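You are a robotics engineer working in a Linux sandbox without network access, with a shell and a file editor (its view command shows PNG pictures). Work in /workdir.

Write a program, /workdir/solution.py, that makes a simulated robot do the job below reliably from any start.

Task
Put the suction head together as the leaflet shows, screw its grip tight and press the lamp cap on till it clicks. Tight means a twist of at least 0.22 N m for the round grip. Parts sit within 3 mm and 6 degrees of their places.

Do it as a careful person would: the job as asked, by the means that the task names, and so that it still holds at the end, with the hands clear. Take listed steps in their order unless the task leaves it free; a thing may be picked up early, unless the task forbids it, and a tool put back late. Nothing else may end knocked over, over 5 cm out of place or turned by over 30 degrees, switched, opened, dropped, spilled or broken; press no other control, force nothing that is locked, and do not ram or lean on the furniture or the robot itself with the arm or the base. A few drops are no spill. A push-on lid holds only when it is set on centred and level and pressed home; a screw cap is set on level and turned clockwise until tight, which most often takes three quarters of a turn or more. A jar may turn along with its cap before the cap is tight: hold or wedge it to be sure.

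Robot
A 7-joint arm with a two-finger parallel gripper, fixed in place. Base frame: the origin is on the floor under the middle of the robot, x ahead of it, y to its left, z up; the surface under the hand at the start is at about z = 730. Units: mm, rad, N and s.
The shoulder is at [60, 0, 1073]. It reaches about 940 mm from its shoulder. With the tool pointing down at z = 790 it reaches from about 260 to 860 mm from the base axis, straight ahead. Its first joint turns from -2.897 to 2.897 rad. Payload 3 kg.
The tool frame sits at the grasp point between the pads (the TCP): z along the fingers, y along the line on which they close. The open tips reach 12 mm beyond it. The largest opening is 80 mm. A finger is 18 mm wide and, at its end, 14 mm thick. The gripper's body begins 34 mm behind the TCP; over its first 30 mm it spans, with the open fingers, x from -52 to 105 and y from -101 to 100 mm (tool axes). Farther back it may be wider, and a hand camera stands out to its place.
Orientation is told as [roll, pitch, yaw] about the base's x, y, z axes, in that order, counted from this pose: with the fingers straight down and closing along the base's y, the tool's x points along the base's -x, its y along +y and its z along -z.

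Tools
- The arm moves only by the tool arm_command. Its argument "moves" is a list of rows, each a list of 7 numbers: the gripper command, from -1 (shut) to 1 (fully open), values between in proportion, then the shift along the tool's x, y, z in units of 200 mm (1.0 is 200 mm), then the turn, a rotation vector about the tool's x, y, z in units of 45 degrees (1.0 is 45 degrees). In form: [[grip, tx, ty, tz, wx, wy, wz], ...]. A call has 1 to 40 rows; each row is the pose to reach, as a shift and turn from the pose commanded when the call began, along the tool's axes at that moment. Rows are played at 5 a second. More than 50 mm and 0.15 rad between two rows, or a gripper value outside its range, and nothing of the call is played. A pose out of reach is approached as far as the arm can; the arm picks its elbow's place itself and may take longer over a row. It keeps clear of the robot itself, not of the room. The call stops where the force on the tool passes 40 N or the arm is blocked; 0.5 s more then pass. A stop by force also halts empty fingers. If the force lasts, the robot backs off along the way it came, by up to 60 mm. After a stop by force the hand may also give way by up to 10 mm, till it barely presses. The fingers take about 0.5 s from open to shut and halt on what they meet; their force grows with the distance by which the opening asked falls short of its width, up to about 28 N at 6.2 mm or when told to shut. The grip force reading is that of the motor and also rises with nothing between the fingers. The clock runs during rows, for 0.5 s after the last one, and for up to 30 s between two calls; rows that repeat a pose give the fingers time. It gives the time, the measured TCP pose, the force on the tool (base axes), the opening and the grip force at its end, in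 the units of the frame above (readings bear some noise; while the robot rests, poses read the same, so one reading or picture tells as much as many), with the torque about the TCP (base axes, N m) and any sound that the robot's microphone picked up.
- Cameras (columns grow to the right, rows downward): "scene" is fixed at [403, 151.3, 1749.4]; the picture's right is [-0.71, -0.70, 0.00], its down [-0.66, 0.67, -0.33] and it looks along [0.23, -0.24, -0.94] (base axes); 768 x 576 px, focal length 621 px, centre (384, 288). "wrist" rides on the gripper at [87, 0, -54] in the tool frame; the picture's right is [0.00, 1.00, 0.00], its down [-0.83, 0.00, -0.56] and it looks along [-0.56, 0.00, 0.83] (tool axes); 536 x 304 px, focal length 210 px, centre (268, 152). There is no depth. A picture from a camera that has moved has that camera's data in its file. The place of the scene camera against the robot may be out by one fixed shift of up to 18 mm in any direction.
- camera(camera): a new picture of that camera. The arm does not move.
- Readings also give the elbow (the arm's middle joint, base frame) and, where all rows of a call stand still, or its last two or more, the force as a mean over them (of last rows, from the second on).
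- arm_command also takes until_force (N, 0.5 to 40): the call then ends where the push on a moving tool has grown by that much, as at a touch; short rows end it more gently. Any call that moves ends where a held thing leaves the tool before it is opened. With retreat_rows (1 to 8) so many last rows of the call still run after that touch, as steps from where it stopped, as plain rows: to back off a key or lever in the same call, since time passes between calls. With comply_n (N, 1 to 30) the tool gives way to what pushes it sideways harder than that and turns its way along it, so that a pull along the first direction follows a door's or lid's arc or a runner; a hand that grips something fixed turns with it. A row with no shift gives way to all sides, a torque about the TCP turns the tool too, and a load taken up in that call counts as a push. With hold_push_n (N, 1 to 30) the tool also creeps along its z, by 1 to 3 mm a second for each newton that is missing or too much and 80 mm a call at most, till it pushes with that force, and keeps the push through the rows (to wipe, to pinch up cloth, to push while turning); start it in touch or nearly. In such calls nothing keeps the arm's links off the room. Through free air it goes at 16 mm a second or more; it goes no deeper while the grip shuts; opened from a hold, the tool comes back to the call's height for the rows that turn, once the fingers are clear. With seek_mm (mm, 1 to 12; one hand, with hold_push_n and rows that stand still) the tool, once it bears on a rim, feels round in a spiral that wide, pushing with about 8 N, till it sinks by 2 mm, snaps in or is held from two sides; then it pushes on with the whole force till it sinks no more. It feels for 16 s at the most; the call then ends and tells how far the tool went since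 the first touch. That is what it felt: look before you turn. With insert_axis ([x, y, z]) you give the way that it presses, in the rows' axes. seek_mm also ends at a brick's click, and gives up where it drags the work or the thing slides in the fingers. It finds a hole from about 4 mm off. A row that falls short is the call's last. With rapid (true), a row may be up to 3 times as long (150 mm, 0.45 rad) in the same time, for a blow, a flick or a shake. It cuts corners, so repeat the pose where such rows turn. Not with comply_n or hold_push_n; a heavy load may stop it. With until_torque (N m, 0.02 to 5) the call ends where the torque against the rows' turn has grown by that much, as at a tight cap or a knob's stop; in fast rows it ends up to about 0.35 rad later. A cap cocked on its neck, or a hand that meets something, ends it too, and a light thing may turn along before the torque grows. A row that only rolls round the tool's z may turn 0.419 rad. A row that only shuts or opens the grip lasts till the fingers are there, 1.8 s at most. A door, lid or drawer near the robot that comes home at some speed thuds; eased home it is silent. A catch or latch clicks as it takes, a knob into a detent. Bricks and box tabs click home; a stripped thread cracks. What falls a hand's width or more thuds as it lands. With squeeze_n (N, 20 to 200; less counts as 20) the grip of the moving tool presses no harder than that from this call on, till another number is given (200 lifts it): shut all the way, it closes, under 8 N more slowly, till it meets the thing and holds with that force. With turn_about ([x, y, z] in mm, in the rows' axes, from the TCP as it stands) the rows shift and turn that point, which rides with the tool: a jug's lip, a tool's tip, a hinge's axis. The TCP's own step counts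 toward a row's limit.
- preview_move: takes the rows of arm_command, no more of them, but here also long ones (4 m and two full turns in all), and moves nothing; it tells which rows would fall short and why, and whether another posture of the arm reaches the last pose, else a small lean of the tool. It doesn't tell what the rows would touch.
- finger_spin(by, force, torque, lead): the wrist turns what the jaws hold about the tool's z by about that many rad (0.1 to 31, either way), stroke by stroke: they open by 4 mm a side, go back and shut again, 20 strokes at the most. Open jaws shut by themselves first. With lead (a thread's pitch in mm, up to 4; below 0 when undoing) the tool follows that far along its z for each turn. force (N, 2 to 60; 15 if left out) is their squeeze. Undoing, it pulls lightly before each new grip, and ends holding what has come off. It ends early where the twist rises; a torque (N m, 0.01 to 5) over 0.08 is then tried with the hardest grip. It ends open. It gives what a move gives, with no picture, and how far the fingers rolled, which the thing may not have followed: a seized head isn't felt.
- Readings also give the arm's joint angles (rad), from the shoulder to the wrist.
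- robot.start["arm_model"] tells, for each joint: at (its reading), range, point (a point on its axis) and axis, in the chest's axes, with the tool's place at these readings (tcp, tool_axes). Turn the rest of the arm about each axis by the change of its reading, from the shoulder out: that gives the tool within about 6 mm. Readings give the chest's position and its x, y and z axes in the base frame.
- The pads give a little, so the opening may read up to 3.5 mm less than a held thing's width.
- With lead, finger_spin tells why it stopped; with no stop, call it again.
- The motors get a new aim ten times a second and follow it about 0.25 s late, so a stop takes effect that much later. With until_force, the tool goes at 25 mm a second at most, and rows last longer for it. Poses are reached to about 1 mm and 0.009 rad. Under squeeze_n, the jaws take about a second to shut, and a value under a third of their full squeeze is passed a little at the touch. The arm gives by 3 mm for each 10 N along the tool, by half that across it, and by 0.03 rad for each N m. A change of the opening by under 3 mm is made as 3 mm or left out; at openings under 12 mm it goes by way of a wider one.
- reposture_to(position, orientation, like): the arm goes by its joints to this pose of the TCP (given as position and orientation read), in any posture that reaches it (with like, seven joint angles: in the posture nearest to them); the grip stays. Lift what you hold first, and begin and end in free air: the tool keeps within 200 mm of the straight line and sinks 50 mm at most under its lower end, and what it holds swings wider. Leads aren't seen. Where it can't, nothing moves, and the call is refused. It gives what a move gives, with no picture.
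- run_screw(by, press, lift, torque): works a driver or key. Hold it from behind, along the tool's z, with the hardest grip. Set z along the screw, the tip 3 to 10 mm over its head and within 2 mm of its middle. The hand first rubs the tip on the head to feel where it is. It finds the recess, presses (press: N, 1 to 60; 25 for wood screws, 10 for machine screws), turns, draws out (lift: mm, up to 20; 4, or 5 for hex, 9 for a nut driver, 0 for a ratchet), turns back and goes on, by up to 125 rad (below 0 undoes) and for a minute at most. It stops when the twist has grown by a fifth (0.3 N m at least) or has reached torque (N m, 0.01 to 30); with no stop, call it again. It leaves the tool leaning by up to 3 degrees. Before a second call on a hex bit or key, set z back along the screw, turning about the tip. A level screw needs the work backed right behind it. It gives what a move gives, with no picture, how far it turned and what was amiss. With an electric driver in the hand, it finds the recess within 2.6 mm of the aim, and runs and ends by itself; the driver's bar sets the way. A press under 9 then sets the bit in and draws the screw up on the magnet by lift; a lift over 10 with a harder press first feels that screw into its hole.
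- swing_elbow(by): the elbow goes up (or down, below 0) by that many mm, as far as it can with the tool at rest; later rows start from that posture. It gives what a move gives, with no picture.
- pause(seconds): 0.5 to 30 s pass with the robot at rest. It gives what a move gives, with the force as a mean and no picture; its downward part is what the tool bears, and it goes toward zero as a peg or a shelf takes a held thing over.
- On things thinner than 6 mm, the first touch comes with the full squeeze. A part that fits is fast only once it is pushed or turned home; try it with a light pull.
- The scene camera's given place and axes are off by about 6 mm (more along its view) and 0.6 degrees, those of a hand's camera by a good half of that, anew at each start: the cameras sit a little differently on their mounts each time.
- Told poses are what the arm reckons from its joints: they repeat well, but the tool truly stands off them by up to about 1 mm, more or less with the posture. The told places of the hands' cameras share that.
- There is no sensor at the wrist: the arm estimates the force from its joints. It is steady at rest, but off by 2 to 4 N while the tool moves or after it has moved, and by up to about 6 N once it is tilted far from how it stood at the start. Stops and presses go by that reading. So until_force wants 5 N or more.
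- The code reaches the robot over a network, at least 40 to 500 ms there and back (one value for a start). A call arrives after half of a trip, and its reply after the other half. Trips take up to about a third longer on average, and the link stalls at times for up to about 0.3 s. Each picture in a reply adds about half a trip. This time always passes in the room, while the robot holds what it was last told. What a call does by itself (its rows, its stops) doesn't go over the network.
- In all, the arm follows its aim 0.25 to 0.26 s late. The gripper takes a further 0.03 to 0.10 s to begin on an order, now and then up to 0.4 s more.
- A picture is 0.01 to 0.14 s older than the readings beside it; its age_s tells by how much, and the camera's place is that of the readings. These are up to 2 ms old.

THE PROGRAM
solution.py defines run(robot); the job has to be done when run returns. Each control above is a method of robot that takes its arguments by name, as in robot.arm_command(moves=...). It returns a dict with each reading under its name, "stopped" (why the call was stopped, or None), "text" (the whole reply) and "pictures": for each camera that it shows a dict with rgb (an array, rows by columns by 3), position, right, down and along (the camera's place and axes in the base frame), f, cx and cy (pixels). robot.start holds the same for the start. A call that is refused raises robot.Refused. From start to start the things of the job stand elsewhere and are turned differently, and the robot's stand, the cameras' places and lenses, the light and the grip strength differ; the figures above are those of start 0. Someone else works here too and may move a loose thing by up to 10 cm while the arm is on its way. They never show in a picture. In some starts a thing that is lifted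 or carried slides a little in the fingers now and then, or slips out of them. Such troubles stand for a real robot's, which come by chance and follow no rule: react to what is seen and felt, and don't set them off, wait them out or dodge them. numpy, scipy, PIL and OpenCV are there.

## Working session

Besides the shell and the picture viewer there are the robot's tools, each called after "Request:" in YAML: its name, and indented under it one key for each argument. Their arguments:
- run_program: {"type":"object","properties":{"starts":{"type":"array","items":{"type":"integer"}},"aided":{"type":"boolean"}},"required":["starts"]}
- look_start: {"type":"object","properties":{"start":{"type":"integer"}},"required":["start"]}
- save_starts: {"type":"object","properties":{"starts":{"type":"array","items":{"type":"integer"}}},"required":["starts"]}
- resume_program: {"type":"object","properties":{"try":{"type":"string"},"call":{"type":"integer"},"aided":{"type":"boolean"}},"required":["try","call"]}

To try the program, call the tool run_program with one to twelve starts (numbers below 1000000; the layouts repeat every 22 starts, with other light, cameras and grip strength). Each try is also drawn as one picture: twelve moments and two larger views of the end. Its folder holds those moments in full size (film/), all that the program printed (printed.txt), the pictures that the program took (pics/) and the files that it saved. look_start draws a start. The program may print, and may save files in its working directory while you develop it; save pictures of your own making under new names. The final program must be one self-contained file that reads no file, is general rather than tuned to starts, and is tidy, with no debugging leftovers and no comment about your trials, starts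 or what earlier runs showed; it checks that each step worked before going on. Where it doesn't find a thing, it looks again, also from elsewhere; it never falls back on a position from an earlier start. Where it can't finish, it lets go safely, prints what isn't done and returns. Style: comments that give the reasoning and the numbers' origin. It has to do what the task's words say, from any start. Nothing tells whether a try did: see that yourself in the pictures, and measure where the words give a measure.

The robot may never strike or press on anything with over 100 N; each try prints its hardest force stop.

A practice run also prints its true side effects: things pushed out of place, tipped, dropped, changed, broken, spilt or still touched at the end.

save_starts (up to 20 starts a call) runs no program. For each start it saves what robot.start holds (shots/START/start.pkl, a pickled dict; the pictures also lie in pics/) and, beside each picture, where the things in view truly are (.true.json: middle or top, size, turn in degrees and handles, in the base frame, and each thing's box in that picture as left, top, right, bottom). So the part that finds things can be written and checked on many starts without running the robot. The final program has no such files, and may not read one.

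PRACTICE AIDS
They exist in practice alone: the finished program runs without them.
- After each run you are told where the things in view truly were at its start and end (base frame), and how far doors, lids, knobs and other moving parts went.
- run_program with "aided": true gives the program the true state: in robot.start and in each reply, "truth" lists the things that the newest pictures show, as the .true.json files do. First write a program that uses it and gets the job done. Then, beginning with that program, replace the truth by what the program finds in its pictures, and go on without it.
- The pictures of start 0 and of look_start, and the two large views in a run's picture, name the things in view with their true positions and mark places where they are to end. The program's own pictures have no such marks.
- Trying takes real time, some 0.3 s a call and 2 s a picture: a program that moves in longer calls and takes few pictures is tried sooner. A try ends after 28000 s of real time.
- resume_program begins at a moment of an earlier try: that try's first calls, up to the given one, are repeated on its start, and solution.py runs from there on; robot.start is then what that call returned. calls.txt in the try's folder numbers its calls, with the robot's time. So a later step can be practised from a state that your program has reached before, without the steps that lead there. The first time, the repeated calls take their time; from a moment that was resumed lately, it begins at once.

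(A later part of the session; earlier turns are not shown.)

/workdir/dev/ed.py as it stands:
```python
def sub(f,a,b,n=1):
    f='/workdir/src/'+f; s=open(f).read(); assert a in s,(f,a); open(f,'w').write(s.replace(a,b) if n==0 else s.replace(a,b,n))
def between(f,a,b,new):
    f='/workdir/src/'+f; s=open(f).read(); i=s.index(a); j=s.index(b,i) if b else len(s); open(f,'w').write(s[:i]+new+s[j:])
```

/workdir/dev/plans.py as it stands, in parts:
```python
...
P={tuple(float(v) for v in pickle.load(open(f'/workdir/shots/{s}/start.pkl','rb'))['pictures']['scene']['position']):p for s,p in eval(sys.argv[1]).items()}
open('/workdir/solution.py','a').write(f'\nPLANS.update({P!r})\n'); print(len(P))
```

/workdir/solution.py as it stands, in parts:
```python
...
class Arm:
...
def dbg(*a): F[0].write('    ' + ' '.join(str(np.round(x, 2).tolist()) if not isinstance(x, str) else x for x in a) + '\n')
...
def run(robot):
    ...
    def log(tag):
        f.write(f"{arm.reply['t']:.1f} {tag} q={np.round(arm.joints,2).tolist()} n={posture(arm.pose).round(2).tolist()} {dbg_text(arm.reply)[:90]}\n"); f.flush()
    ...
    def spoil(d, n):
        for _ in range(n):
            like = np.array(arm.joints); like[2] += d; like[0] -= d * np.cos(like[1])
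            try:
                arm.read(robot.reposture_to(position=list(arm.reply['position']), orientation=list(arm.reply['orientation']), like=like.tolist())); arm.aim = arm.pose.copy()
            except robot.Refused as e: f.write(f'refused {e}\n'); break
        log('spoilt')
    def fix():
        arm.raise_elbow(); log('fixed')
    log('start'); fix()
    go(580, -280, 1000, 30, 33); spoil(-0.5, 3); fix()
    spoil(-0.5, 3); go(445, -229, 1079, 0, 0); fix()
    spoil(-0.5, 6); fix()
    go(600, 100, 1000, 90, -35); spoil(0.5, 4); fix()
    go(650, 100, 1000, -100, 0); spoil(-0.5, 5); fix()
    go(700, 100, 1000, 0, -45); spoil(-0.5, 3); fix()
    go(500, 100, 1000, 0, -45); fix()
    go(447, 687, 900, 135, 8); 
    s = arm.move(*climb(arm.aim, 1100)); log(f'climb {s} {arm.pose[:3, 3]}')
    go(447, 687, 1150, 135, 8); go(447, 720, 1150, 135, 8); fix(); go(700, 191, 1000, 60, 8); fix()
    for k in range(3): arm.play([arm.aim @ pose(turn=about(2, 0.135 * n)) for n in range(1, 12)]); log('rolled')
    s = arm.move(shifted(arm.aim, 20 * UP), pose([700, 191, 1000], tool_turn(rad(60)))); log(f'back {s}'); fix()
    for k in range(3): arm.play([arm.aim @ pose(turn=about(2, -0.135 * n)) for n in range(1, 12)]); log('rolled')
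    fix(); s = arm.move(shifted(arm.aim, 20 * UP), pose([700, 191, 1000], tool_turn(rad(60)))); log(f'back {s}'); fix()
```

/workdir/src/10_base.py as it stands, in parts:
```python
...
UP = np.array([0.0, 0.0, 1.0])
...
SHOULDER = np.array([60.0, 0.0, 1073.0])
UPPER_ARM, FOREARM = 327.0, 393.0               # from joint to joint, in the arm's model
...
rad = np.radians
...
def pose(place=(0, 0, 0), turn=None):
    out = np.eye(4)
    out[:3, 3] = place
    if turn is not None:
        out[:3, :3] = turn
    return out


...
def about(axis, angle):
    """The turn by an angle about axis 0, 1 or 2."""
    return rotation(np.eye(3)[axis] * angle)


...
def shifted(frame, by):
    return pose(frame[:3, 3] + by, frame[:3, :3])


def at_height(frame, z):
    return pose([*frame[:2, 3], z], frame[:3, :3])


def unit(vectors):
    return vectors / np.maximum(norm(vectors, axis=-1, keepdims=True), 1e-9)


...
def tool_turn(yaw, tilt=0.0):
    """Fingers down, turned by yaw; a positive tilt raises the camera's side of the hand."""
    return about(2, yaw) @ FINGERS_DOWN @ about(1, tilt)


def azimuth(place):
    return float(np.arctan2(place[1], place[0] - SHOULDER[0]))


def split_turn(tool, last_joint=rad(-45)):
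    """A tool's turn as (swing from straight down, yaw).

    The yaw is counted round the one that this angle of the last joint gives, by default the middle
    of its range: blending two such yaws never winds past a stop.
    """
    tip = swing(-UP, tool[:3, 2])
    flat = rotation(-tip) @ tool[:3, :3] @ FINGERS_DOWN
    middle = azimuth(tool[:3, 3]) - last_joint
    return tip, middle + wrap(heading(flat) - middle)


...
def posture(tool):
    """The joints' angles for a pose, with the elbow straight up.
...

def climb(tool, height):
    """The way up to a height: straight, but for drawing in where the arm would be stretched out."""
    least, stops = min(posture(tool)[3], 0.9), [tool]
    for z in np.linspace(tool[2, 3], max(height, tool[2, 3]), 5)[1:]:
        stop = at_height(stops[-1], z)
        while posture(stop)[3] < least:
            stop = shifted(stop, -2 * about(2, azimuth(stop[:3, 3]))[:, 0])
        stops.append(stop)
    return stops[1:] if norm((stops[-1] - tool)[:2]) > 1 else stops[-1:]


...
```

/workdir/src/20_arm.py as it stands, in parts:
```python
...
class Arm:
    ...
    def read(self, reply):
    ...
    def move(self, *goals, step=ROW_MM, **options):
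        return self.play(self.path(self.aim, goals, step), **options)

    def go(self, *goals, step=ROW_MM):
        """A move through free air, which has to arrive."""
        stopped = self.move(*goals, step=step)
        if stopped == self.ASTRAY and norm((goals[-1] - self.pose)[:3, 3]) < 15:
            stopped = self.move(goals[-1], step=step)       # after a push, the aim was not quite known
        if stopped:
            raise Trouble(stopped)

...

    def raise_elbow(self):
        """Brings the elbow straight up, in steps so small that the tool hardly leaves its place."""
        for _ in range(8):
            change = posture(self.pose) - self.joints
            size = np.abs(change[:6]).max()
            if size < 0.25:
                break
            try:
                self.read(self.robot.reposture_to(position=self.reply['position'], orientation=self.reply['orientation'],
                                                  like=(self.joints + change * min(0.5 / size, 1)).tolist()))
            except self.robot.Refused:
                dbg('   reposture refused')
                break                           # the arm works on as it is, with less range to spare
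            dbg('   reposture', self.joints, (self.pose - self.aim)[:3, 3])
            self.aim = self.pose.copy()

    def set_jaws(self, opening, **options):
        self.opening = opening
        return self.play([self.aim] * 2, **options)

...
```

```bash
cd /workdir; cat runs/020_start7/log.txt | sed 's/, /,/g'
```

```text
0.0 start q=[0.05,-0.36,-0.54,2.37,-0.2,1.08,-0.37] n=[-0.54,-0.3,0.0,2.38,-0.0,1.07,-0.54] 
       reposture [-0.45,-0.3,-0.08,2.38,-0.03,1.07,-0.52] [-0.5,0.3,0.2]
1.7 fixed q=[-0.45,-0.3,-0.08,2.38,-0.03,1.07,-0.52] n=[-0.54,-0.3,0.0,2.38,0.0,1.07,-0.54] 
4.0 go (580,-280,1000,30,33) None q=[-0.35,0.41,-0.0,1.68,-0.44,1.45,-0.74] n=[-0.35,0.41,0.0,1.68,-0.44,1.45,-0.74] 
9.0 spoilt q=[0.49,0.7,-1.06,1.69,0.11,1.38,-1.1] n=[-0.36,0.42,0.0,1.68,-0.43,1.45,-0.74] 
       reposture [0.16,0.48,-0.61,1.69,-0.19,1.39,-0.9] [0.3,-0.1,0.4]
       reposture [-0.26,0.42,-0.12,1.68,-0.39,1.44,-0.76] [0.0,-0.2,-0.2]
12.6 fixed q=[-0.26,0.42,-0.12,1.68,-0.39,1.44,-0.76] n=[-0.36,0.42,0.0,1.68,-0.43,1.45,-0.74] 
17.7 spoilt q=[0.5,0.71,-1.08,1.69,0.13,1.39,-1.12] n=[-0.36,0.42,0.0,1.68,-0.42,1.46,-0.74] 
20.0 go (445,-229,1079,0,0) None q=[1.54,0.55,-2.18,2.36,0.49,1.17,-0.93] n=[-0.54,-0.3,0.0,2.38,0.0,1.06,-0.54] 
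       reposture [1.51,0.58,-2.16,2.35,0.51,1.18,-0.95] [0.1,-0.2,-0.8]
       reposture [1.47,0.61,-2.14,2.35,0.54,1.2,-0.97] [0.3,0.6,-0.2]
       reposture [1.46,0.62,-2.13,2.35,0.55,1.21,-0.98] [0.5,0.2,0.3]
       reposture [1.44,0.63,-2.11,2.35,0.57,1.22,-0.99] [0.0,-0.1,-0.1]
       reposture [1.43,0.65,-2.1,2.35,0.58,1.22,-1.0] [0.0,-0.1,-0.3]
       reposture [1.41,0.66,-2.1,2.34,0.6,1.23,-1.01] [-0.2,0.0,0.1]
       reposture [1.4,0.67,-2.09,2.34,0.61,1.24,-1.02] [0.2,0.0,-0.1]
       reposture [1.39,0.68,-2.08,2.34,0.62,1.25,-1.03] [0.1,0.2,0.1]
29.0 fixed q=[1.39,0.68,-2.08,2.34,0.62,1.25,-1.03] n=[-0.53,-0.3,0.0,2.38,-0.0,1.07,-0.54] 
37.5 spoilt q=[2.16,0.33,-2.72,2.38,0.15,1.08,-0.66] n=[-0.53,-0.3,0.0,2.38,0.0,1.07,-0.54] 
       reposture [1.66,0.48,-2.28,2.36,0.4,1.14,-0.86] [-0.1,-0.4,-0.2]
       reposture [1.51,0.58,-2.16,2.35,0.52,1.19,-0.95] [-0.5,-0.4,0.0]
       reposture [1.48,0.6,-2.14,2.35,0.54,1.2,-0.97] [-0.1,0.4,0.4]
       reposture [1.46,0.62,-2.13,2.35,0.56,1.21,-0.99] [0.2,-0.3,0.1]
       reposture [1.44,0.64,-2.12,2.35,0.57,1.22,-1.0] [0.0,0.1,-0.2]
       reposture [1.42,0.65,-2.1,2.34,0.59,1.23,-1.01] [0.0,0.1,0.1]
       reposture [1.41,0.67,-2.1,2.34,0.6,1.24,-1.02] [-0.2,-0.3,0.1]
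       reposture [1.4,0.68,-2.09,2.34,0.61,1.24,-1.03] [0.1,0.1,-0.1]
47.2 fixed q=[1.4,0.68,-2.09,2.34,0.61,1.24,-1.03] n=[-0.54,-0.3,0.0,2.38,0.0,1.07,-0.54] 
51.0 go (600,100,1000,90,-35) None q=[1.91,-0.35,-1.82,2.21,0.36,0.83,-1.74] n=[0.03,0.11,0.0,2.18,0.75,1.0,-2.0] 
55.6 spoilt q=[1.82,-0.51,-1.72,2.22,0.14,0.8,-1.59] n=[0.03,0.1,0.0,2.18,0.75,0.99,-2.0] 
       reposture [1.82,-0.54,-1.71,2.22,0.1,0.79,-1.56] [0.1,0.3,0.1]
       reposture [1.81,-0.56,-1.7,2.22,0.06,0.79,-1.53] [-0.1,0.1,0.1]
       reposture [1.8,-0.59,-1.69,2.22,0.02,0.79,-1.51] [0.0,0.0,0.1]
       reposture [1.8,-0.61,-1.68,2.22,-0.0,0.79,-1.49] [0.0,0.1,0.0]
       reposture [1.8,-0.62,-1.68,2.22,-0.02,0.79,-1.48] [0.0,-0.2,0.0]
       reposture [1.79,-0.64,-1.68,2.22,-0.04,0.79,-1.46] [0.0,0.1,0.1]
       reposture [1.79,-0.66,-1.67,2.22,-0.07,0.79,-1.44] [0.0,-0.2,0.0]
       reposture [1.79,-0.67,-1.66,2.22,-0.09,0.79,-1.42] [0.0,0.2,0.1]
64.6 fixed q=[1.79,-0.67,-1.66,2.22,-0.09,0.79,-1.42] n=[0.03,0.1,0.0,2.18,0.75,1.0,-2.0] 
71.5 go (650,100,1000,-100,0) None q=[2.63,-0.29,-2.42,1.96,-0.24,0.97,2.08] n=[0.17,0.22,0.0,1.97,-0.01,0.95,1.92] 
77.0 spoilt q=[2.63,-0.29,-2.42,1.96,-0.24,0.97,2.08] n=[0.17,0.22,0.0,1.97,-0.01,0.95,1.92] 
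       reposture [1.25,0.53,-1.21,1.94,0.56,1.07,1.55] [0.0,-0.4,0.1]
       reposture [0.91,0.31,-0.79,1.96,0.26,0.98,1.74] [0.2,0.1,0.4]
       reposture [0.44,0.23,-0.29,1.96,0.06,0.96,1.88] [-0.1,0.0,0.0]
       reposture [0.18,0.22,-0.0,1.96,-0.02,0.96,1.93] [0.0,-0.3,-0.2]
85.5 fixed q=[0.18,0.22,-0.0,1.96,-0.02,0.96,1.93] n=[0.17,0.22,0.0,1.96,-0.02,0.96,1.93] 
89.6 go (700,100,1000,0,-45) None q=[0.55,0.3,-0.56,2.13,-1.29,-0.11,1.4] n=[0.12,0.35,0.0,1.79,-0.36,0.24,0.44] 
93.5 spoilt q=[0.73,0.32,-0.73,2.2,-0.93,-0.16,1.09] n=[0.12,0.35,0.0,1.79,-0.36,0.23,0.44] 
       reposture [0.75,0.3,-0.66,2.29,-0.34,-0.18,0.55] [0.4,-0.3,-0.2]
       reposture [0.75,0.3,-0.66,2.29,-0.34,-0.18,0.55] [0.1,0.1,0.2]
       reposture [0.75,0.3,-0.66,2.29,-0.34,-0.18,0.55] [0.0,0.0,0.0]
       reposture [0.75,0.3,-0.66,2.29,-0.34,-0.18,0.55] [0.0,0.0,0.0]
       reposture [0.75,0.3,-0.66,2.29,-0.34,-0.18,0.55] [0.0,0.0,0.0]
       reposture [0.75,0.3,-0.66,2.29,-0.34,-0.18,0.55] [0.0,0.0,0.0]
       reposture [0.75,0.3,-0.66,2.29,-0.34,-0.18,0.55] [0.0,0.0,0.0]
       reposture [0.75,0.3,-0.66,2.29,-0.34,-0.18,0.55] [0.0,0.0,0.0]
104.9 fixed q=[0.75,0.3,-0.66,2.29,-0.34,-0.18,0.55] n=[0.12,0.36,0.0,1.79,-0.34,0.24,0.41] 
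107.1 go (500,100,1000,0,-45) None q=[2.5,0.39,-2.29,2.92,-0.31,-0.31,0.62] n=[0.24,-0.19,0.0,2.48,-1.09,0.18,1.25] 
       reposture [2.44,0.41,-2.28,2.92,-0.44,-0.31,0.73] [-0.1,-0.4,0.2]
       reposture [2.4,0.42,-2.26,2.9,-0.55,-0.32,0.83] [0.1,0.2,0.0]
       reposture [2.37,0.44,-2.25,2.89,-0.63,-0.33,0.89] [0.0,-0.1,0.0]
       reposture [2.33,0.45,-2.23,2.88,-0.71,-0.34,0.96] [-0.1,-0.4,-0.2]
       reposture [2.3,0.46,-2.22,2.88,-0.76,-0.34,1.01] [0.0,0.2,0.1]
       reposture [2.05,0.62,-2.05,2.8,-1.12,-0.48,1.42] [-0.5,0.1,-0.4]
       reposture [2.12,0.56,-2.1,2.82,-1.04,-0.43,1.32] [0.3,0.0,0.2]
       reposture [2.14,0.55,-2.12,2.82,-1.02,-0.42,1.29] [0.0,0.4,0.2]
117.3 fixed q=[2.14,0.55,-2.12,2.82,-1.02,-0.42,1.29] n=[0.24,-0.19,0.0,2.48,-1.12,0.18,1.29] 
123.3 go (447,687,900,135,8) None q=[1.18,1.1,-0.22,0.78,0.06,1.31,-1.3] n=[1.09,1.08,0.0,0.8,-0.13,1.31,-1.23] 
126.7 climb None [ 428.2  652.3 1099.7] q=[1.22,0.81,-0.27,0.79,0.06,1.59,-1.33] n=[1.09,0.79,0.0,0.8,-0.13,1.59,-1.26] 
128.3 go (447,687,1150,135,8) the arm fell short q=[1.17,0.96,-0.25,0.49,0.08,1.74,-1.32] n=[1.09,0.92,0.0,0.56,-0.13,1.71,-1.28] out of reach,approached as far as the arm can: row 1 (row 1: the arm is stretched; short 
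129.4 go (447,720,1150,135,8) the arm fell short q=[1.17,0.96,-0.25,0.48,0.08,1.74,-1.32] n=[1.09,0.92,0.0,0.55,-0.13,1.71,-1.28] out of reach,approached as far as the arm can: row 1 (row 1: the arm is stretched; short 
       reposture [1.17,0.97,-0.25,0.48,0.08,1.74,-1.32] [-0.1,0.0,0.1]
       reposture [1.17,0.96,-0.25,0.5,0.08,1.74,-1.32] [-0.1,-0.1,-0.1]
       reposture [1.17,0.96,-0.25,0.5,0.08,1.73,-1.32] [0.2,-0.1,-0.2]
       reposture [1.16,0.96,-0.22,0.5,0.05,1.73,-1.32] [-0.2,0.2,0.4]
135.3 fixed q=[1.16,0.96,-0.22,0.5,0.05,1.73,-1.32] n=[1.09,0.91,0.0,0.57,-0.13,1.71,-1.28] 
139.3 go (700,191,1000,60,8) None q=[0.78,0.56,-0.58,1.55,0.2,1.22,-0.87] n=[0.31,0.49,0.0,1.55,-0.1,1.21,-0.69] 
       reposture [0.37,0.49,-0.07,1.55,-0.07,1.21,-0.71] [0.4,-0.8,0.3]
141.2 fixed q=[0.37,0.49,-0.07,1.55,-0.07,1.21,-0.71] n=[0.31,0.49,0.0,1.55,-0.11,1.21,-0.69] 
144.3 rolled q=[0.53,0.5,-0.27,1.55,0.03,1.21,0.72] n=[0.31,0.49,0.0,1.55,-0.1,1.21,0.8] 
147.5 rolled q=[0.83,0.58,-0.65,1.54,0.25,1.23,2.07] n=[0.31,0.49,0.0,1.55,-0.1,1.21,2.28] 
150.0 rolled q=[1.2,1.49,-1.79,1.46,1.38,1.83,2.07] n=[0.31,0.48,0.0,1.56,-0.1,1.2,-3.55] out of reach,approached as far as the arm can: row 4 (row 4: joint 7 at its end (1 is at 
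158.3 back None q=[1.26,1.32,-1.65,1.57,1.32,1.65,-1.37] n=[0.29,0.43,0.0,1.66,0.0,1.06,-0.76] 
       reposture [1.19,0.84,-1.22,1.6,0.82,1.29,-1.21] [0.4,0.8,-0.5]
       reposture [0.88,0.54,-0.71,1.64,0.38,1.12,-0.98] [-0.3,-0.2,0.1]
       reposture [0.45,0.44,-0.19,1.66,0.09,1.07,-0.82] [-0.3,0.2,0.0]
164.0 fixed q=[0.45,0.44,-0.19,1.66,0.09,1.07,-0.82] n=[0.29,0.43,0.0,1.66,0.0,1.07,-0.76] 
167.0 rolled q=[0.25,0.44,0.05,1.65,-0.03,1.07,-2.23] n=[0.29,0.43,0.0,1.65,-0.0,1.07,-2.24] 
170.1 rolled q=[0.04,0.45,0.29,1.66,-0.14,1.07,-3.65] n=[0.29,0.43,0.0,1.66,0.0,1.06,-3.73] 
172.9 rolled q=[-0.65,1.48,1.78,1.56,-1.48,1.79,-3.64] n=[0.29,0.43,0.0,1.66,0.0,1.06,2.01] out of reach,approached as far as the arm can: row 5 (row 5: joint 7 at its end (1 is at 
       reposture [-0.66,1.46,1.76,1.56,-1.45,1.77,-3.64] [0.1,-0.4,-0.7]
       reposture [-0.66,1.48,1.78,1.56,-1.47,1.78,-3.64] [0.0,0.1,0.0]
       reposture [-0.66,1.48,1.78,1.56,-1.47,1.78,-3.64] [0.0,0.0,0.1]
       reposture [-0.66,1.48,1.78,1.56,-1.47,1.78,-3.64] [0.0,0.0,0.0]
       reposture [-0.66,1.48,1.78,1.56,-1.47,1.78,-3.64] [0.0,0.0,0.0]
       reposture [-0.66,1.48,1.78,1.56,-1.47,1.78,-3.64] [0.0,0.0,0.0]
       reposture [-0.66,1.48,1.78,1.56,-1.47,1.78,-3.64] [0.0,-0.1,0.0]
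       reposture [-0.66,1.48,1.78,1.56,-1.47,1.78,-3.64] [0.0,0.1,0.0]
182.2 fixed q=[-0.66,1.48,1.78,1.56,-1.47,1.78,-3.64] n=[0.29,0.43,0.0,1.66,0.0,1.06,2.01] 
190.1 back None q=[-0.68,1.34,1.66,1.57,-1.34,1.66,-0.14] n=[0.29,0.43,0.0,1.66,0.0,1.06,-0.76] 
       reposture [-0.63,0.87,1.25,1.61,-0.86,1.31,-0.29] [0.1,0.5,-0.5]
       reposture [-0.34,0.56,0.77,1.64,-0.42,1.12,-0.51] [0.3,0.0,0.0]
       reposture [0.04,0.45,0.29,1.65,-0.13,1.07,-0.68] [0.0,0.1,0.5]
       reposture [0.28,0.43,0.01,1.65,0.0,1.07,-0.76] [-0.1,-0.2,0.7]
197.1 fixed q=[0.28,0.43,0.01,1.65,0.0,1.07,-0.76] n=[0.29,0.43,0.0,1.65,0.01,1.07,-0.77] 
```

```bash
cd /workdir; cp solution.py /tmp/exp2.py; cat > /tmp/e.py <<'E'
exec(open('/workdir/dev/ed.py').read())
between('20_arm.py', '    def raise_elbow(self):', '    def set_jaws(', '''    def raise_elbow(self):
        """Brings the elbow straight up, at a pose where the upper arm then stands upright.

        There the first and third joints are in line, and can be turned against each other without
        moving the tool. Short steps keep it near its place on the way to that.
        """
        best = posture(self.pose)
        for goal in best + self.joints[2] * np.array([-1, 0, 1, 0, 0, 0, 0]), best:
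            count = int(abs(self.joints[1]) / 0.4) + 1
            for like in np.linspace(self.joints, goal, count + 1)[1:]:
                self.read(self.robot.reposture_to(position=self.reply['position'], like=like.tolist(),
                                                  orientation=self.reply['orientation']))
                dbg('   reposture', self.joints, (self.pose - self.aim)[:3, 3])
                self.aim = self.pose.copy()

''')
sub('10_base.py', '''def climb(tool, height):''', '''def hub(towards, height):
    """The pose with the fingers down and the upper arm upright; the elbow is then 82 mm out and 316 up."""
    radius = 82 + np.sqrt(FOREARM ** 2 - (SHOULDER[2] + 316 - height - 207) ** 2) + 88
    return at_height(pose(SHOULDER + radius * about(2, towards)[:, 0], tool_turn(towards + rad(45))), height)


def climb(tool, height):''')
E
python3 /tmp/e.py; cat src/10_base.py src/20_arm.py > solution.py; sed -n '/^F = \[\]/,$p' /tmp/exp2.py >> solution.py; python3 - <<'E'
s=open('/workdir/solution.py').read()
s=s.replace("        arm.raise_elbow(); log('fixed')","""        back = arm.aim
        s = arm.move(hub(azimuth(arm.pose[:3, 3]), 1020)); log(f'hub {s}')
        try: arm.raise_elbow()
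        except robot.Refused as e: f.write(f'refused {e}\\n')
        log('fixed')""")
s=s.replace("    spoil(-0.5, 3); go(445","    go(580, -280, 1000, 30, 33); spoil(-0.5, 3); go(445").replace("    spoil(-0.5, 6); fix()","    go(445, -229, 1079, 0, 0); spoil(-0.5, 6); fix()").replace("    go(500, 100, 1000, 0, -45); fix()","    go(700, 100, 1000, 0, -45); spoil(-0.5, 3); go(500, 100, 1000, 0, -45); fix()").replace("fix(); go(700, 191, 1000, 60, 8); fix()","fix(); go(700, 191, 1000, 60, 8)").replace("s = arm.move(shifted(arm.aim, 20 * UP), pose([700, 191, 1000], tool_turn(rad(60)))); log(f'back {s}'); fix()","fix(); go(700, 191, 1000, 60, 8)")
open('/workdir/solution.py','w').write(s)
E
```

```text
(no output)
```

Request:
run_program:
  starts: [7]

```text
start 7: the program ran to its end; ended at 209 s after 94 calls; force stops 0; side effects: none; picture: runs/021_start7/film.png
truly, at the start (base frame, mm): dust cup middle [513.0, 166.0, 759.0], turned 130.0 degrees; filter cartridge middle [839.0, 272.0, 757.0], turned -22.0 degrees; motor mount middle [548.0, 378.0, 752.0], turned -58.0 degrees; fan motor middle [747.0, 356.0, 766.0], turned -34.0 degrees; impeller middle [519.0, 292.0, 744.0], turned -142.0 degrees; battery cell middle [553.0, -85.0, 770.0], turned -45.0 degrees; battery cell middle [536.0, -351.0, 770.0], turned -127.0 degrees; battery cell middle [622.0, -191.0, 770.0], turned -22.0 degrees; battery cell middle [660.0, -334.0, 770.0], turned -90.0 degrees; battery cell middle [550.0, -499.0, 763.0], turned -31.0 degrees; contact bar middle [513.0, -239.0, 744.0], turned 53.0 degrees; end panel middle [752.0, 270.0, 780.0], turned -90.0 degrees; end panel middle [752.0, 210.0, 780.0], turned -90.0 degrees; head cover middle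 [762.0, 13.0, 775.0], turned 93.0 degrees; round grip middle [765.0, -224.0, 764.0], turned 164.0 degrees; lamp cap middle [556.0, -134.0, 744.0], turned 127.0 degrees
truly, at the end (base frame, mm): dust cup middle [513.0, 166.0, 759.0], turned 130.0 degrees; filter cartridge middle [839.0, 272.0, 757.0], turned -22.0 degrees; motor mount middle [548.0, 378.0, 752.0], turned -58.0 degrees; fan motor middle [747.0, 356.0, 766.0], turned -34.0 degrees; impeller middle [519.0, 292.0, 744.0], turned -142.0 degrees; battery cell middle [536.0, -351.0, 770.0], turned -127.0 degrees; battery cell middle [622.0, -191.0, 770.0], turned -22.0 degrees; battery cell middle [660.0, -334.0, 770.0], turned -90.0 degrees; battery cell middle [550.0, -499.0, 763.0], turned -31.0 degrees; end panel middle [752.0, 270.0, 780.0], turned -90.0 degrees; end panel middle [752.0, 210.0, 780.0], turned -90.0 degrees; head cover middle [762.0, 13.0, 775.0], turned 93.0 degrees; round grip middle [765.0, -224.0, 764.0], turned 164.0 degrees; suction head chassis middle [640.0, 0.0, 793.0], turned -90.0 degrees; suction head kit board middle [660.0, 0.0, 742.0], turned -90.0 degrees; suction head leaflet middle [942.0, -107.0, 863.0], turned -89.0 degrees
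```

```bash
cd /workdir; cat runs/021_start7/log.txt | sed 's/, /,/g; s/ n=\[[^]]*\]//' | cut -c1-130
```

```text
0.0 start q=[0.05,-0.36,-0.54,2.37,-0.2,1.08,-0.37] 
1.5 hub None q=[0.12,0.0,-0.65,2.21,0.0,0.93,-0.79] 
       reposture [0.12,0.0,-0.65,2.21,0.0,0.93,-0.79] [-0.1,-0.61,-0.1]
       reposture [0.12,0.0,-0.65,2.21,0.0,0.93,-0.79] [0.0,0.0,-0.1]
4.7 fixed q=[0.12,0.0,-0.65,2.21,0.0,0.93,-0.79] 
6.7 go (580,-280,1000,30,33) None q=[0.14,0.48,-0.58,1.69,-0.21,1.4,-0.89] 
10.9 spoilt q=[0.57,0.8,-1.19,1.7,0.23,1.4,-1.19] 
12.9 hub None q=[1.03,0.37,-1.6,2.19,0.44,1.01,-1.1] 
       reposture [1.1,0.04,-1.6,2.21,0.04,0.94,-0.81] [-0.35,-0.45,0.2]
       reposture [0.52,-0.0,-1.01,2.21,0.0,0.93,-0.78] [0.3,0.1,-0.3]
18.2 fixed q=[0.52,-0.0,-1.01,2.21,0.0,0.93,-0.78] 
20.3 go (580,-280,1000,30,33) None q=[0.38,0.59,-0.88,1.7,-0.05,1.38,-1.0] 
24.2 spoilt q=[0.58,0.82,-1.21,1.69,0.24,1.4,-1.2] 
26.6 go (445,-229,1079,0,0) None q=[1.43,0.65,-2.11,2.35,0.59,1.22,-1.0] 
28.2 hub None q=[0.99,0.34,-1.59,2.19,0.41,1.0,-1.08] 
       reposture [1.06,-0.04,-1.59,2.21,-0.05,0.93,-0.75] [0.14,-0.19,-0.7]
       reposture [0.3,0.0,-0.84,2.21,0.0,0.93,-0.79] [0.3,-0.3,-0.2]
33.6 fixed q=[0.3,0.0,-0.84,2.21,0.0,0.93,-0.79] 
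35.3 go (445,-229,1079,0,0) None q=[0.2,-0.4,-0.69,2.37,-0.28,1.1,-0.31] 
43.5 spoilt q=[0.89,-0.99,-1.14,2.31,-0.88,1.46,0.15] 
45.3 hub None q=[1.17,-0.97,-1.44,2.13,-0.99,1.37,-0.11] 
       reposture [1.12,-0.65,-1.51,2.15,-0.73,1.16,-0.27] [0.51,-0.33,-0.1]
       reposture [1.07,-0.26,-1.57,2.19,-0.32,0.98,-0.55] [-0.4,0.0,-0.3]
       reposture [0.89,0.01,-1.44,2.21,0.01,0.94,-0.8] [-0.5,0.0,-0.3]
       reposture [0.67,0.0,-1.21,2.21,-0.0,0.94,-0.79] [0.1,0.1,0.3]
53.4 fixed q=[0.67,0.0,-1.21,2.21,-0.0,0.94,-0.79] 
56.7 go (600,100,1000,90,-35) None q=[0.9,0.18,-0.91,2.16,0.88,1.09,-2.09] 
64.0 spoilt q=[-0.89,0.18,0.94,2.18,0.6,0.92,-1.92] 
66.5 hub None q=[-0.73,-0.01,0.91,2.22,0.01,0.92,-0.79] 
       reposture [-0.73,-0.01,0.91,2.22,0.01,0.92,-0.79] [0.14,0.16,0.2]
       reposture [-0.73,-0.01,0.91,2.22,0.01,0.92,-0.79] [0.0,-0.1,0.1]
70.0 fixed q=[-0.73,-0.01,0.91,2.22,0.01,0.92,-0.79] 
75.3 go (650,100,1000,-100,0) None q=[-0.41,0.27,0.62,1.96,-0.2,0.97,2.04] 
83.6 spoilt q=[1.23,0.53,-1.2,1.93,0.56,1.08,1.54] 
88.8 hub None q=[1.1,0.0,-0.93,2.21,0.0,0.93,-0.79] 
       reposture [1.1,-0.0,-0.93,2.21,0.0,0.93,-0.79] [0.38,0.36,0.3]
       reposture [1.1,-0.0,-0.93,2.21,0.0,0.93,-0.79] [0.0,0.0,0.1]
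92.5 fixed q=[1.1,-0.0,-0.93,2.21,0.0,0.93,-0.79] 
95.6 go (700,100,1000,0,-45) None q=[0.72,0.3,-0.49,2.28,0.42,-0.18,-0.13] 
99.1 spoilt q=[0.72,0.3,-0.49,2.28,0.41,-0.18,-0.13] 
102.1 hub None q=[0.95,-0.0,-0.8,2.21,0.0,0.93,-0.78] 
       reposture [0.95,-0.0,-0.8,2.21,0.0,0.93,-0.78] [-0.12,-0.01,0.0]
       reposture [0.95,-0.0,-0.8,2.21,0.0,0.93,-0.78] [0.0,-0.1,0.0]
105.7 fixed q=[0.95,-0.0,-0.8,2.21,0.0,0.93,-0.78] 
108.9 go (700,100,1000,0,-45) None q=[0.75,0.3,-0.55,2.29,0.26,-0.18,0.01] 
113.9 spoilt q=[0.75,0.3,-0.55,2.29,0.26,-0.18,0.01] 
116.0 go (500,100,1000,0,-45) None q=[1.44,-0.21,-0.86,2.77,1.19,-0.57,-0.8] 
121.3 hub None q=[-0.64,-0.0,0.86,2.21,0.01,0.93,-0.79] 
       reposture [-0.64,-0.0,0.86,2.21,0.01,0.93,-0.79] [-0.4,-0.32,-0.5]
       reposture [-0.64,-0.0,0.86,2.21,0.01,0.93,-0.79] [0.0,0.0,0.0]
124.8 fixed q=[-0.64,-0.0,0.86,2.21,0.01,0.93,-0.79] 
128.8 go (447,687,900,135,8) None q=[0.8,1.2,0.72,0.76,-0.8,1.42,-1.06] 
132.1 climb None [ 427.   651.7 1099.8] q=[0.74,0.92,0.82,0.78,-0.74,1.7,-1.08] 
133.3 go (447,687,1150,135,8) the arm fell short q=[0.89,1.02,0.76,0.48,-0.77,1.8,-1.16] out of reach,approached as far as the arm
134.4 go (447,720,1150,135,8) the arm fell short q=[0.9,1.04,0.75,0.45,-0.77,1.81,-1.18] out of reach,approached as far as the arm
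137.3 hub None q=[-0.51,0.18,1.6,2.21,-0.23,0.95,-0.62] 
       reposture [-0.55,0.09,1.62,2.21,-0.11,0.94,-0.7] [-0.48,-0.41,0.6]
       reposture [0.29,-0.0,0.76,2.21,0.0,0.94,-0.79] [0.0,-0.3,0.2]
142.2 fixed q=[0.29,-0.0,0.76,2.21,0.0,0.94,-0.79] 
145.6 go (700,191,1000,60,8) None q=[0.05,0.51,0.33,1.55,-0.26,1.23,-0.6] 
148.8 rolled q=[0.23,0.49,0.1,1.55,-0.14,1.21,0.82] 
152.3 rolled q=[0.83,0.58,-0.65,1.55,0.25,1.22,2.07] 
154.4 rolled q=[1.12,1.72,-2.03,1.47,1.65,2.03,2.07] out of reach,approached as far as the arm can: row 4 (row 4: joint 2,7 at its
161.7 hub None q=[1.68,1.16,-1.76,2.11,1.12,1.52,-1.53] 
       reposture [1.76,0.7,-1.64,2.15,0.77,1.19,-1.33] [0.58,0.34,0.3]
       reposture [1.81,0.3,-1.58,2.19,0.36,1.0,-1.04] [-0.1,0.3,-0.1]
       reposture [1.96,-0.05,-1.66,2.2,-0.06,0.95,-0.74] [0.4,-0.6,-0.3]
       reposture [1.34,0.01,-1.05,2.2,0.02,0.95,-0.8] [0.6,0.0,0.1]
170.7 fixed q=[1.34,0.01,-1.05,2.2,0.02,0.95,-0.8] 
172.8 go (700,191,1000,60,8) None q=[0.98,0.66,-0.86,1.54,0.4,1.26,-0.98] 
175.9 rolled q=[0.8,0.57,-0.6,1.54,0.22,1.23,-2.37] 
179.1 rolled q=[0.27,0.49,0.06,1.55,-0.13,1.21,-3.65] 
181.9 rolled q=[-0.56,1.49,1.81,1.46,-1.54,1.95,-3.64] out of reach,approached as far as the arm can: row 5 (row 5: joint 7 at its
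190.1 hub None q=[-1.05,1.39,1.84,2.09,-1.27,1.71,0.01] 
       reposture [-1.14,0.99,1.71,2.12,-1.0,1.38,-0.11] [0.79,-0.5,1.7]
       reposture [-1.18,0.76,1.66,2.14,-0.82,1.23,-0.22] [0.5,0.0,0.1]
       reposture [-1.25,0.24,1.59,2.19,-0.29,0.97,-0.58] [0.2,-0.4,0.4]
       reposture [-1.38,0.0,1.67,2.2,-0.0,0.94,-0.79] [0.2,0.2,0.2]
       reposture [-1.38,0.0,1.67,2.2,-0.01,0.94,-0.78] [-0.1,0.1,0.0]
200.6 fixed q=[-1.38,0.0,1.67,2.2,-0.01,0.94,-0.78] 
201.9 hub None q=[-1.38,0.01,1.67,2.21,-0.02,0.93,-0.78] 
       reposture [-1.38,0.01,1.67,2.21,-0.02,0.93,-0.78] [-0.1,0.29,0.2]
       reposture [-0.88,-0.0,1.17,2.21,0.0,0.93,-0.79] [0.0,-0.4,-0.2]
206.8 fixed q=[-0.88,-0.0,1.17,2.21,0.0,0.93,-0.79] 
208.7 go (700,191,1000,60,8) None q=[-0.33,0.67,0.85,1.52,-0.59,1.33,-0.42] 
```

```bash
cd /workdir; cp solution.py /tmp/exp3.py; cat > /tmp/e.py <<'E'
exec(open('/workdir/dev/ed.py').read())
between('20_arm.py', '    def raise_elbow(self):', '    def set_jaws(', '''    def raise_elbow(self):
        """From the hub, brings the elbow straight up, in steps that keep the tool near its place.

        With the upper arm upright, the first and third joints can be turned against each other
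        without a sweep. The arm only tells these postures apart a little farther out.
        """
        upright = posture(self.pose) + self.joints[2] * np.array([-1, 0, 1, 0, 0, 0, 0])
        steps = [(self.pose, like) for like in np.linspace(self.joints, upright, int(abs(self.joints[1]) / 0.35 + 1.7))]
        outer = shifted(self.pose, 90 * outward(self.pose))
        for tool, like in steps[1:] + [(outer, posture(outer))]:
            self.read(self.robot.reposture_to(position=tool[:3, 3].tolist(), like=like.tolist(),
                                              orientation=self.reply['orientation']))
            dbg('   reposture', self.joints)
            self.aim = self.pose.copy()

''')
sub('10_base.py', "stop = shifted(stop, -2 * about(2, azimuth(stop[:3, 3]))[:, 0])", "stop = shifted(stop, -2 * outward(stop))")
sub('10_base.py', "def split_turn(", '''def outward(tool):
    return unit((tool[:3, 3] - SHOULDER) * [1, 1, 0])


def split_turn(''')
E
python3 /tmp/e.py; cat src/10_base.py src/20_arm.py > solution.py; sed -n '/^F = \[\]/,$p' /tmp/exp3.py >> solution.py
```

```text
(no output)
```

Request:
run_program:
  starts: [7]

```text
start 7: the program ran to its end; ended at 191 s after 85 calls; force stops 0; side effects: none; picture: runs/022_start7/film.png
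truly, at the start (base frame, mm): dust cup middle [513.0, 166.0, 759.0], turned 130.0 degrees; filter cartridge middle [839.0, 272.0, 757.0], turned -22.0 degrees; motor mount middle [548.0, 378.0, 752.0], turned -58.0 degrees; fan motor middle [747.0, 356.0, 766.0], turned -34.0 degrees; impeller middle [519.0, 292.0, 744.0], turned -142.0 degrees; battery cell middle [553.0, -85.0, 770.0], turned -45.0 degrees; battery cell middle [536.0, -351.0, 770.0], turned -127.0 degrees; battery cell middle [622.0, -191.0, 770.0], turned -22.0 degrees; battery cell middle [660.0, -334.0, 770.0], turned -90.0 degrees; battery cell middle [550.0, -499.0, 763.0], turned -31.0 degrees; contact bar middle [513.0, -239.0, 744.0], turned 53.0 degrees; end panel middle [752.0, 270.0, 780.0], turned -90.0 degrees; end panel middle [752.0, 210.0, 780.0], turned -90.0 degrees; head cover middle [762.0, 13.0, 775.0], turned 93.0 degrees; round grip middle [765.0, -224.0, 764.0], turned 164.0 degrees; lamp cap middle [556.0, -134.0, 744.0], turned 127.0 degrees
truly, at the end (base frame, mm): dust cup middle [513.0, 166.0, 759.0], turned 130.0 degrees; filter cartridge middle [839.0, 272.0, 757.0], turned -22.0 degrees; motor mount middle [548.0, 378.0, 752.0], turned -58.0 degrees; fan motor middle [747.0, 356.0, 766.0], turned -34.0 degrees; impeller middle [519.0, 292.0, 744.0], turned -142.0 degrees; battery cell middle [553.0, -85.0, 770.0], turned -45.0 degrees; battery cell middle [536.0, -351.0, 770.0], turned -127.0 degrees; battery cell middle [622.0, -191.0, 770.0], turned -22.0 degrees; battery cell middle [660.0, -334.0, 770.0], turned -90.0 degrees; battery cell middle [550.0, -499.0, 763.0], turned -31.0 degrees; contact bar middle [513.0, -239.0, 744.0], turned 53.0 degrees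; end panel middle [752.0, 270.0, 780.0], turned -90.0 degrees; end panel middle [752.0, 210.0, 780.0], turned -90.0 degrees; head cover middle [762.0, 13.0, 775.0], turned 93.0 degrees; round grip middle [765.0, -224.0, 764.0], turned 164.0 degrees; lamp cap middle [556.0, -134.0, 744.0], turned 127.0 degrees
```

```bash
cd /workdir; cat runs/022_start7/log.txt | sed 's/, /,/g; s/ n=\[[^]]*\]//' | grep -E "hub|fixed|refused" | cut -c1-130
```

```text
1.5 hub None q=[0.12,0.0,-0.65,2.21,-0.0,0.94,-0.78] 
3.7 fixed q=[-0.54,0.26,0.0,1.86,0.0,1.02,-0.78] 
12.8 hub None q=[1.02,-0.02,-1.51,2.21,-0.02,0.93,-0.77] 
16.2 fixed q=[-0.48,0.26,-0.01,1.87,0.0,1.02,-0.79] 
27.2 hub None q=[1.28,0.01,-1.82,2.21,0.01,0.93,-0.8] 
31.3 fixed q=[-0.54,0.25,0.0,1.87,-0.01,1.01,-0.79] 
44.0 hub None q=[1.19,-1.04,-1.42,2.12,-1.04,1.43,-0.08] 
52.2 fixed q=[-0.53,0.26,-0.0,1.86,-0.01,1.03,-0.78] 
64.2 hub None q=[-1.36,0.08,1.56,2.21,-0.1,0.94,-0.71] 
67.8 fixed q=[0.17,0.26,0.01,1.86,-0.01,1.02,-0.79] 
85.6 hub None q=[1.12,-0.0,-0.95,2.21,0.0,0.94,-0.78] 
88.4 fixed q=[0.18,0.26,-0.01,1.87,0.0,1.02,-0.78] 
97.8 hub None q=[0.24,-0.0,-0.08,2.21,-0.0,0.93,-0.78] 
99.4 fixed q=[0.15,0.26,0.01,1.87,-0.0,1.02,-0.78] 
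111.4 hub None q=[2.45,0.0,-2.23,2.21,0.0,0.93,-0.79] 
116.0 fixed q=[0.23,0.26,-0.01,1.87,-0.0,1.02,-0.78] 
128.9 hub None q=[0.58,-0.0,0.48,2.21,0.0,0.93,-0.78] 
130.7 fixed q=[1.02,0.26,0.04,1.86,-0.01,1.02,-0.77] 
150.1 hub None q=[1.7,1.12,-1.75,2.12,1.09,1.48,-1.52] 
158.8 fixed q=[0.29,0.26,-0.0,1.87,0.0,1.02,-0.79] 
176.0 hub None q=[-1.05,1.39,1.84,2.1,-1.28,1.71,0.02] 
186.5 fixed q=[0.29,0.25,0.0,1.87,0.0,1.01,-0.79] 
188.1 hub None q=[0.28,-0.0,0.01,2.21,-0.0,0.93,-0.78] 
189.7 fixed q=[0.28,0.26,0.01,1.86,-0.01,1.02,-0.78] 
```

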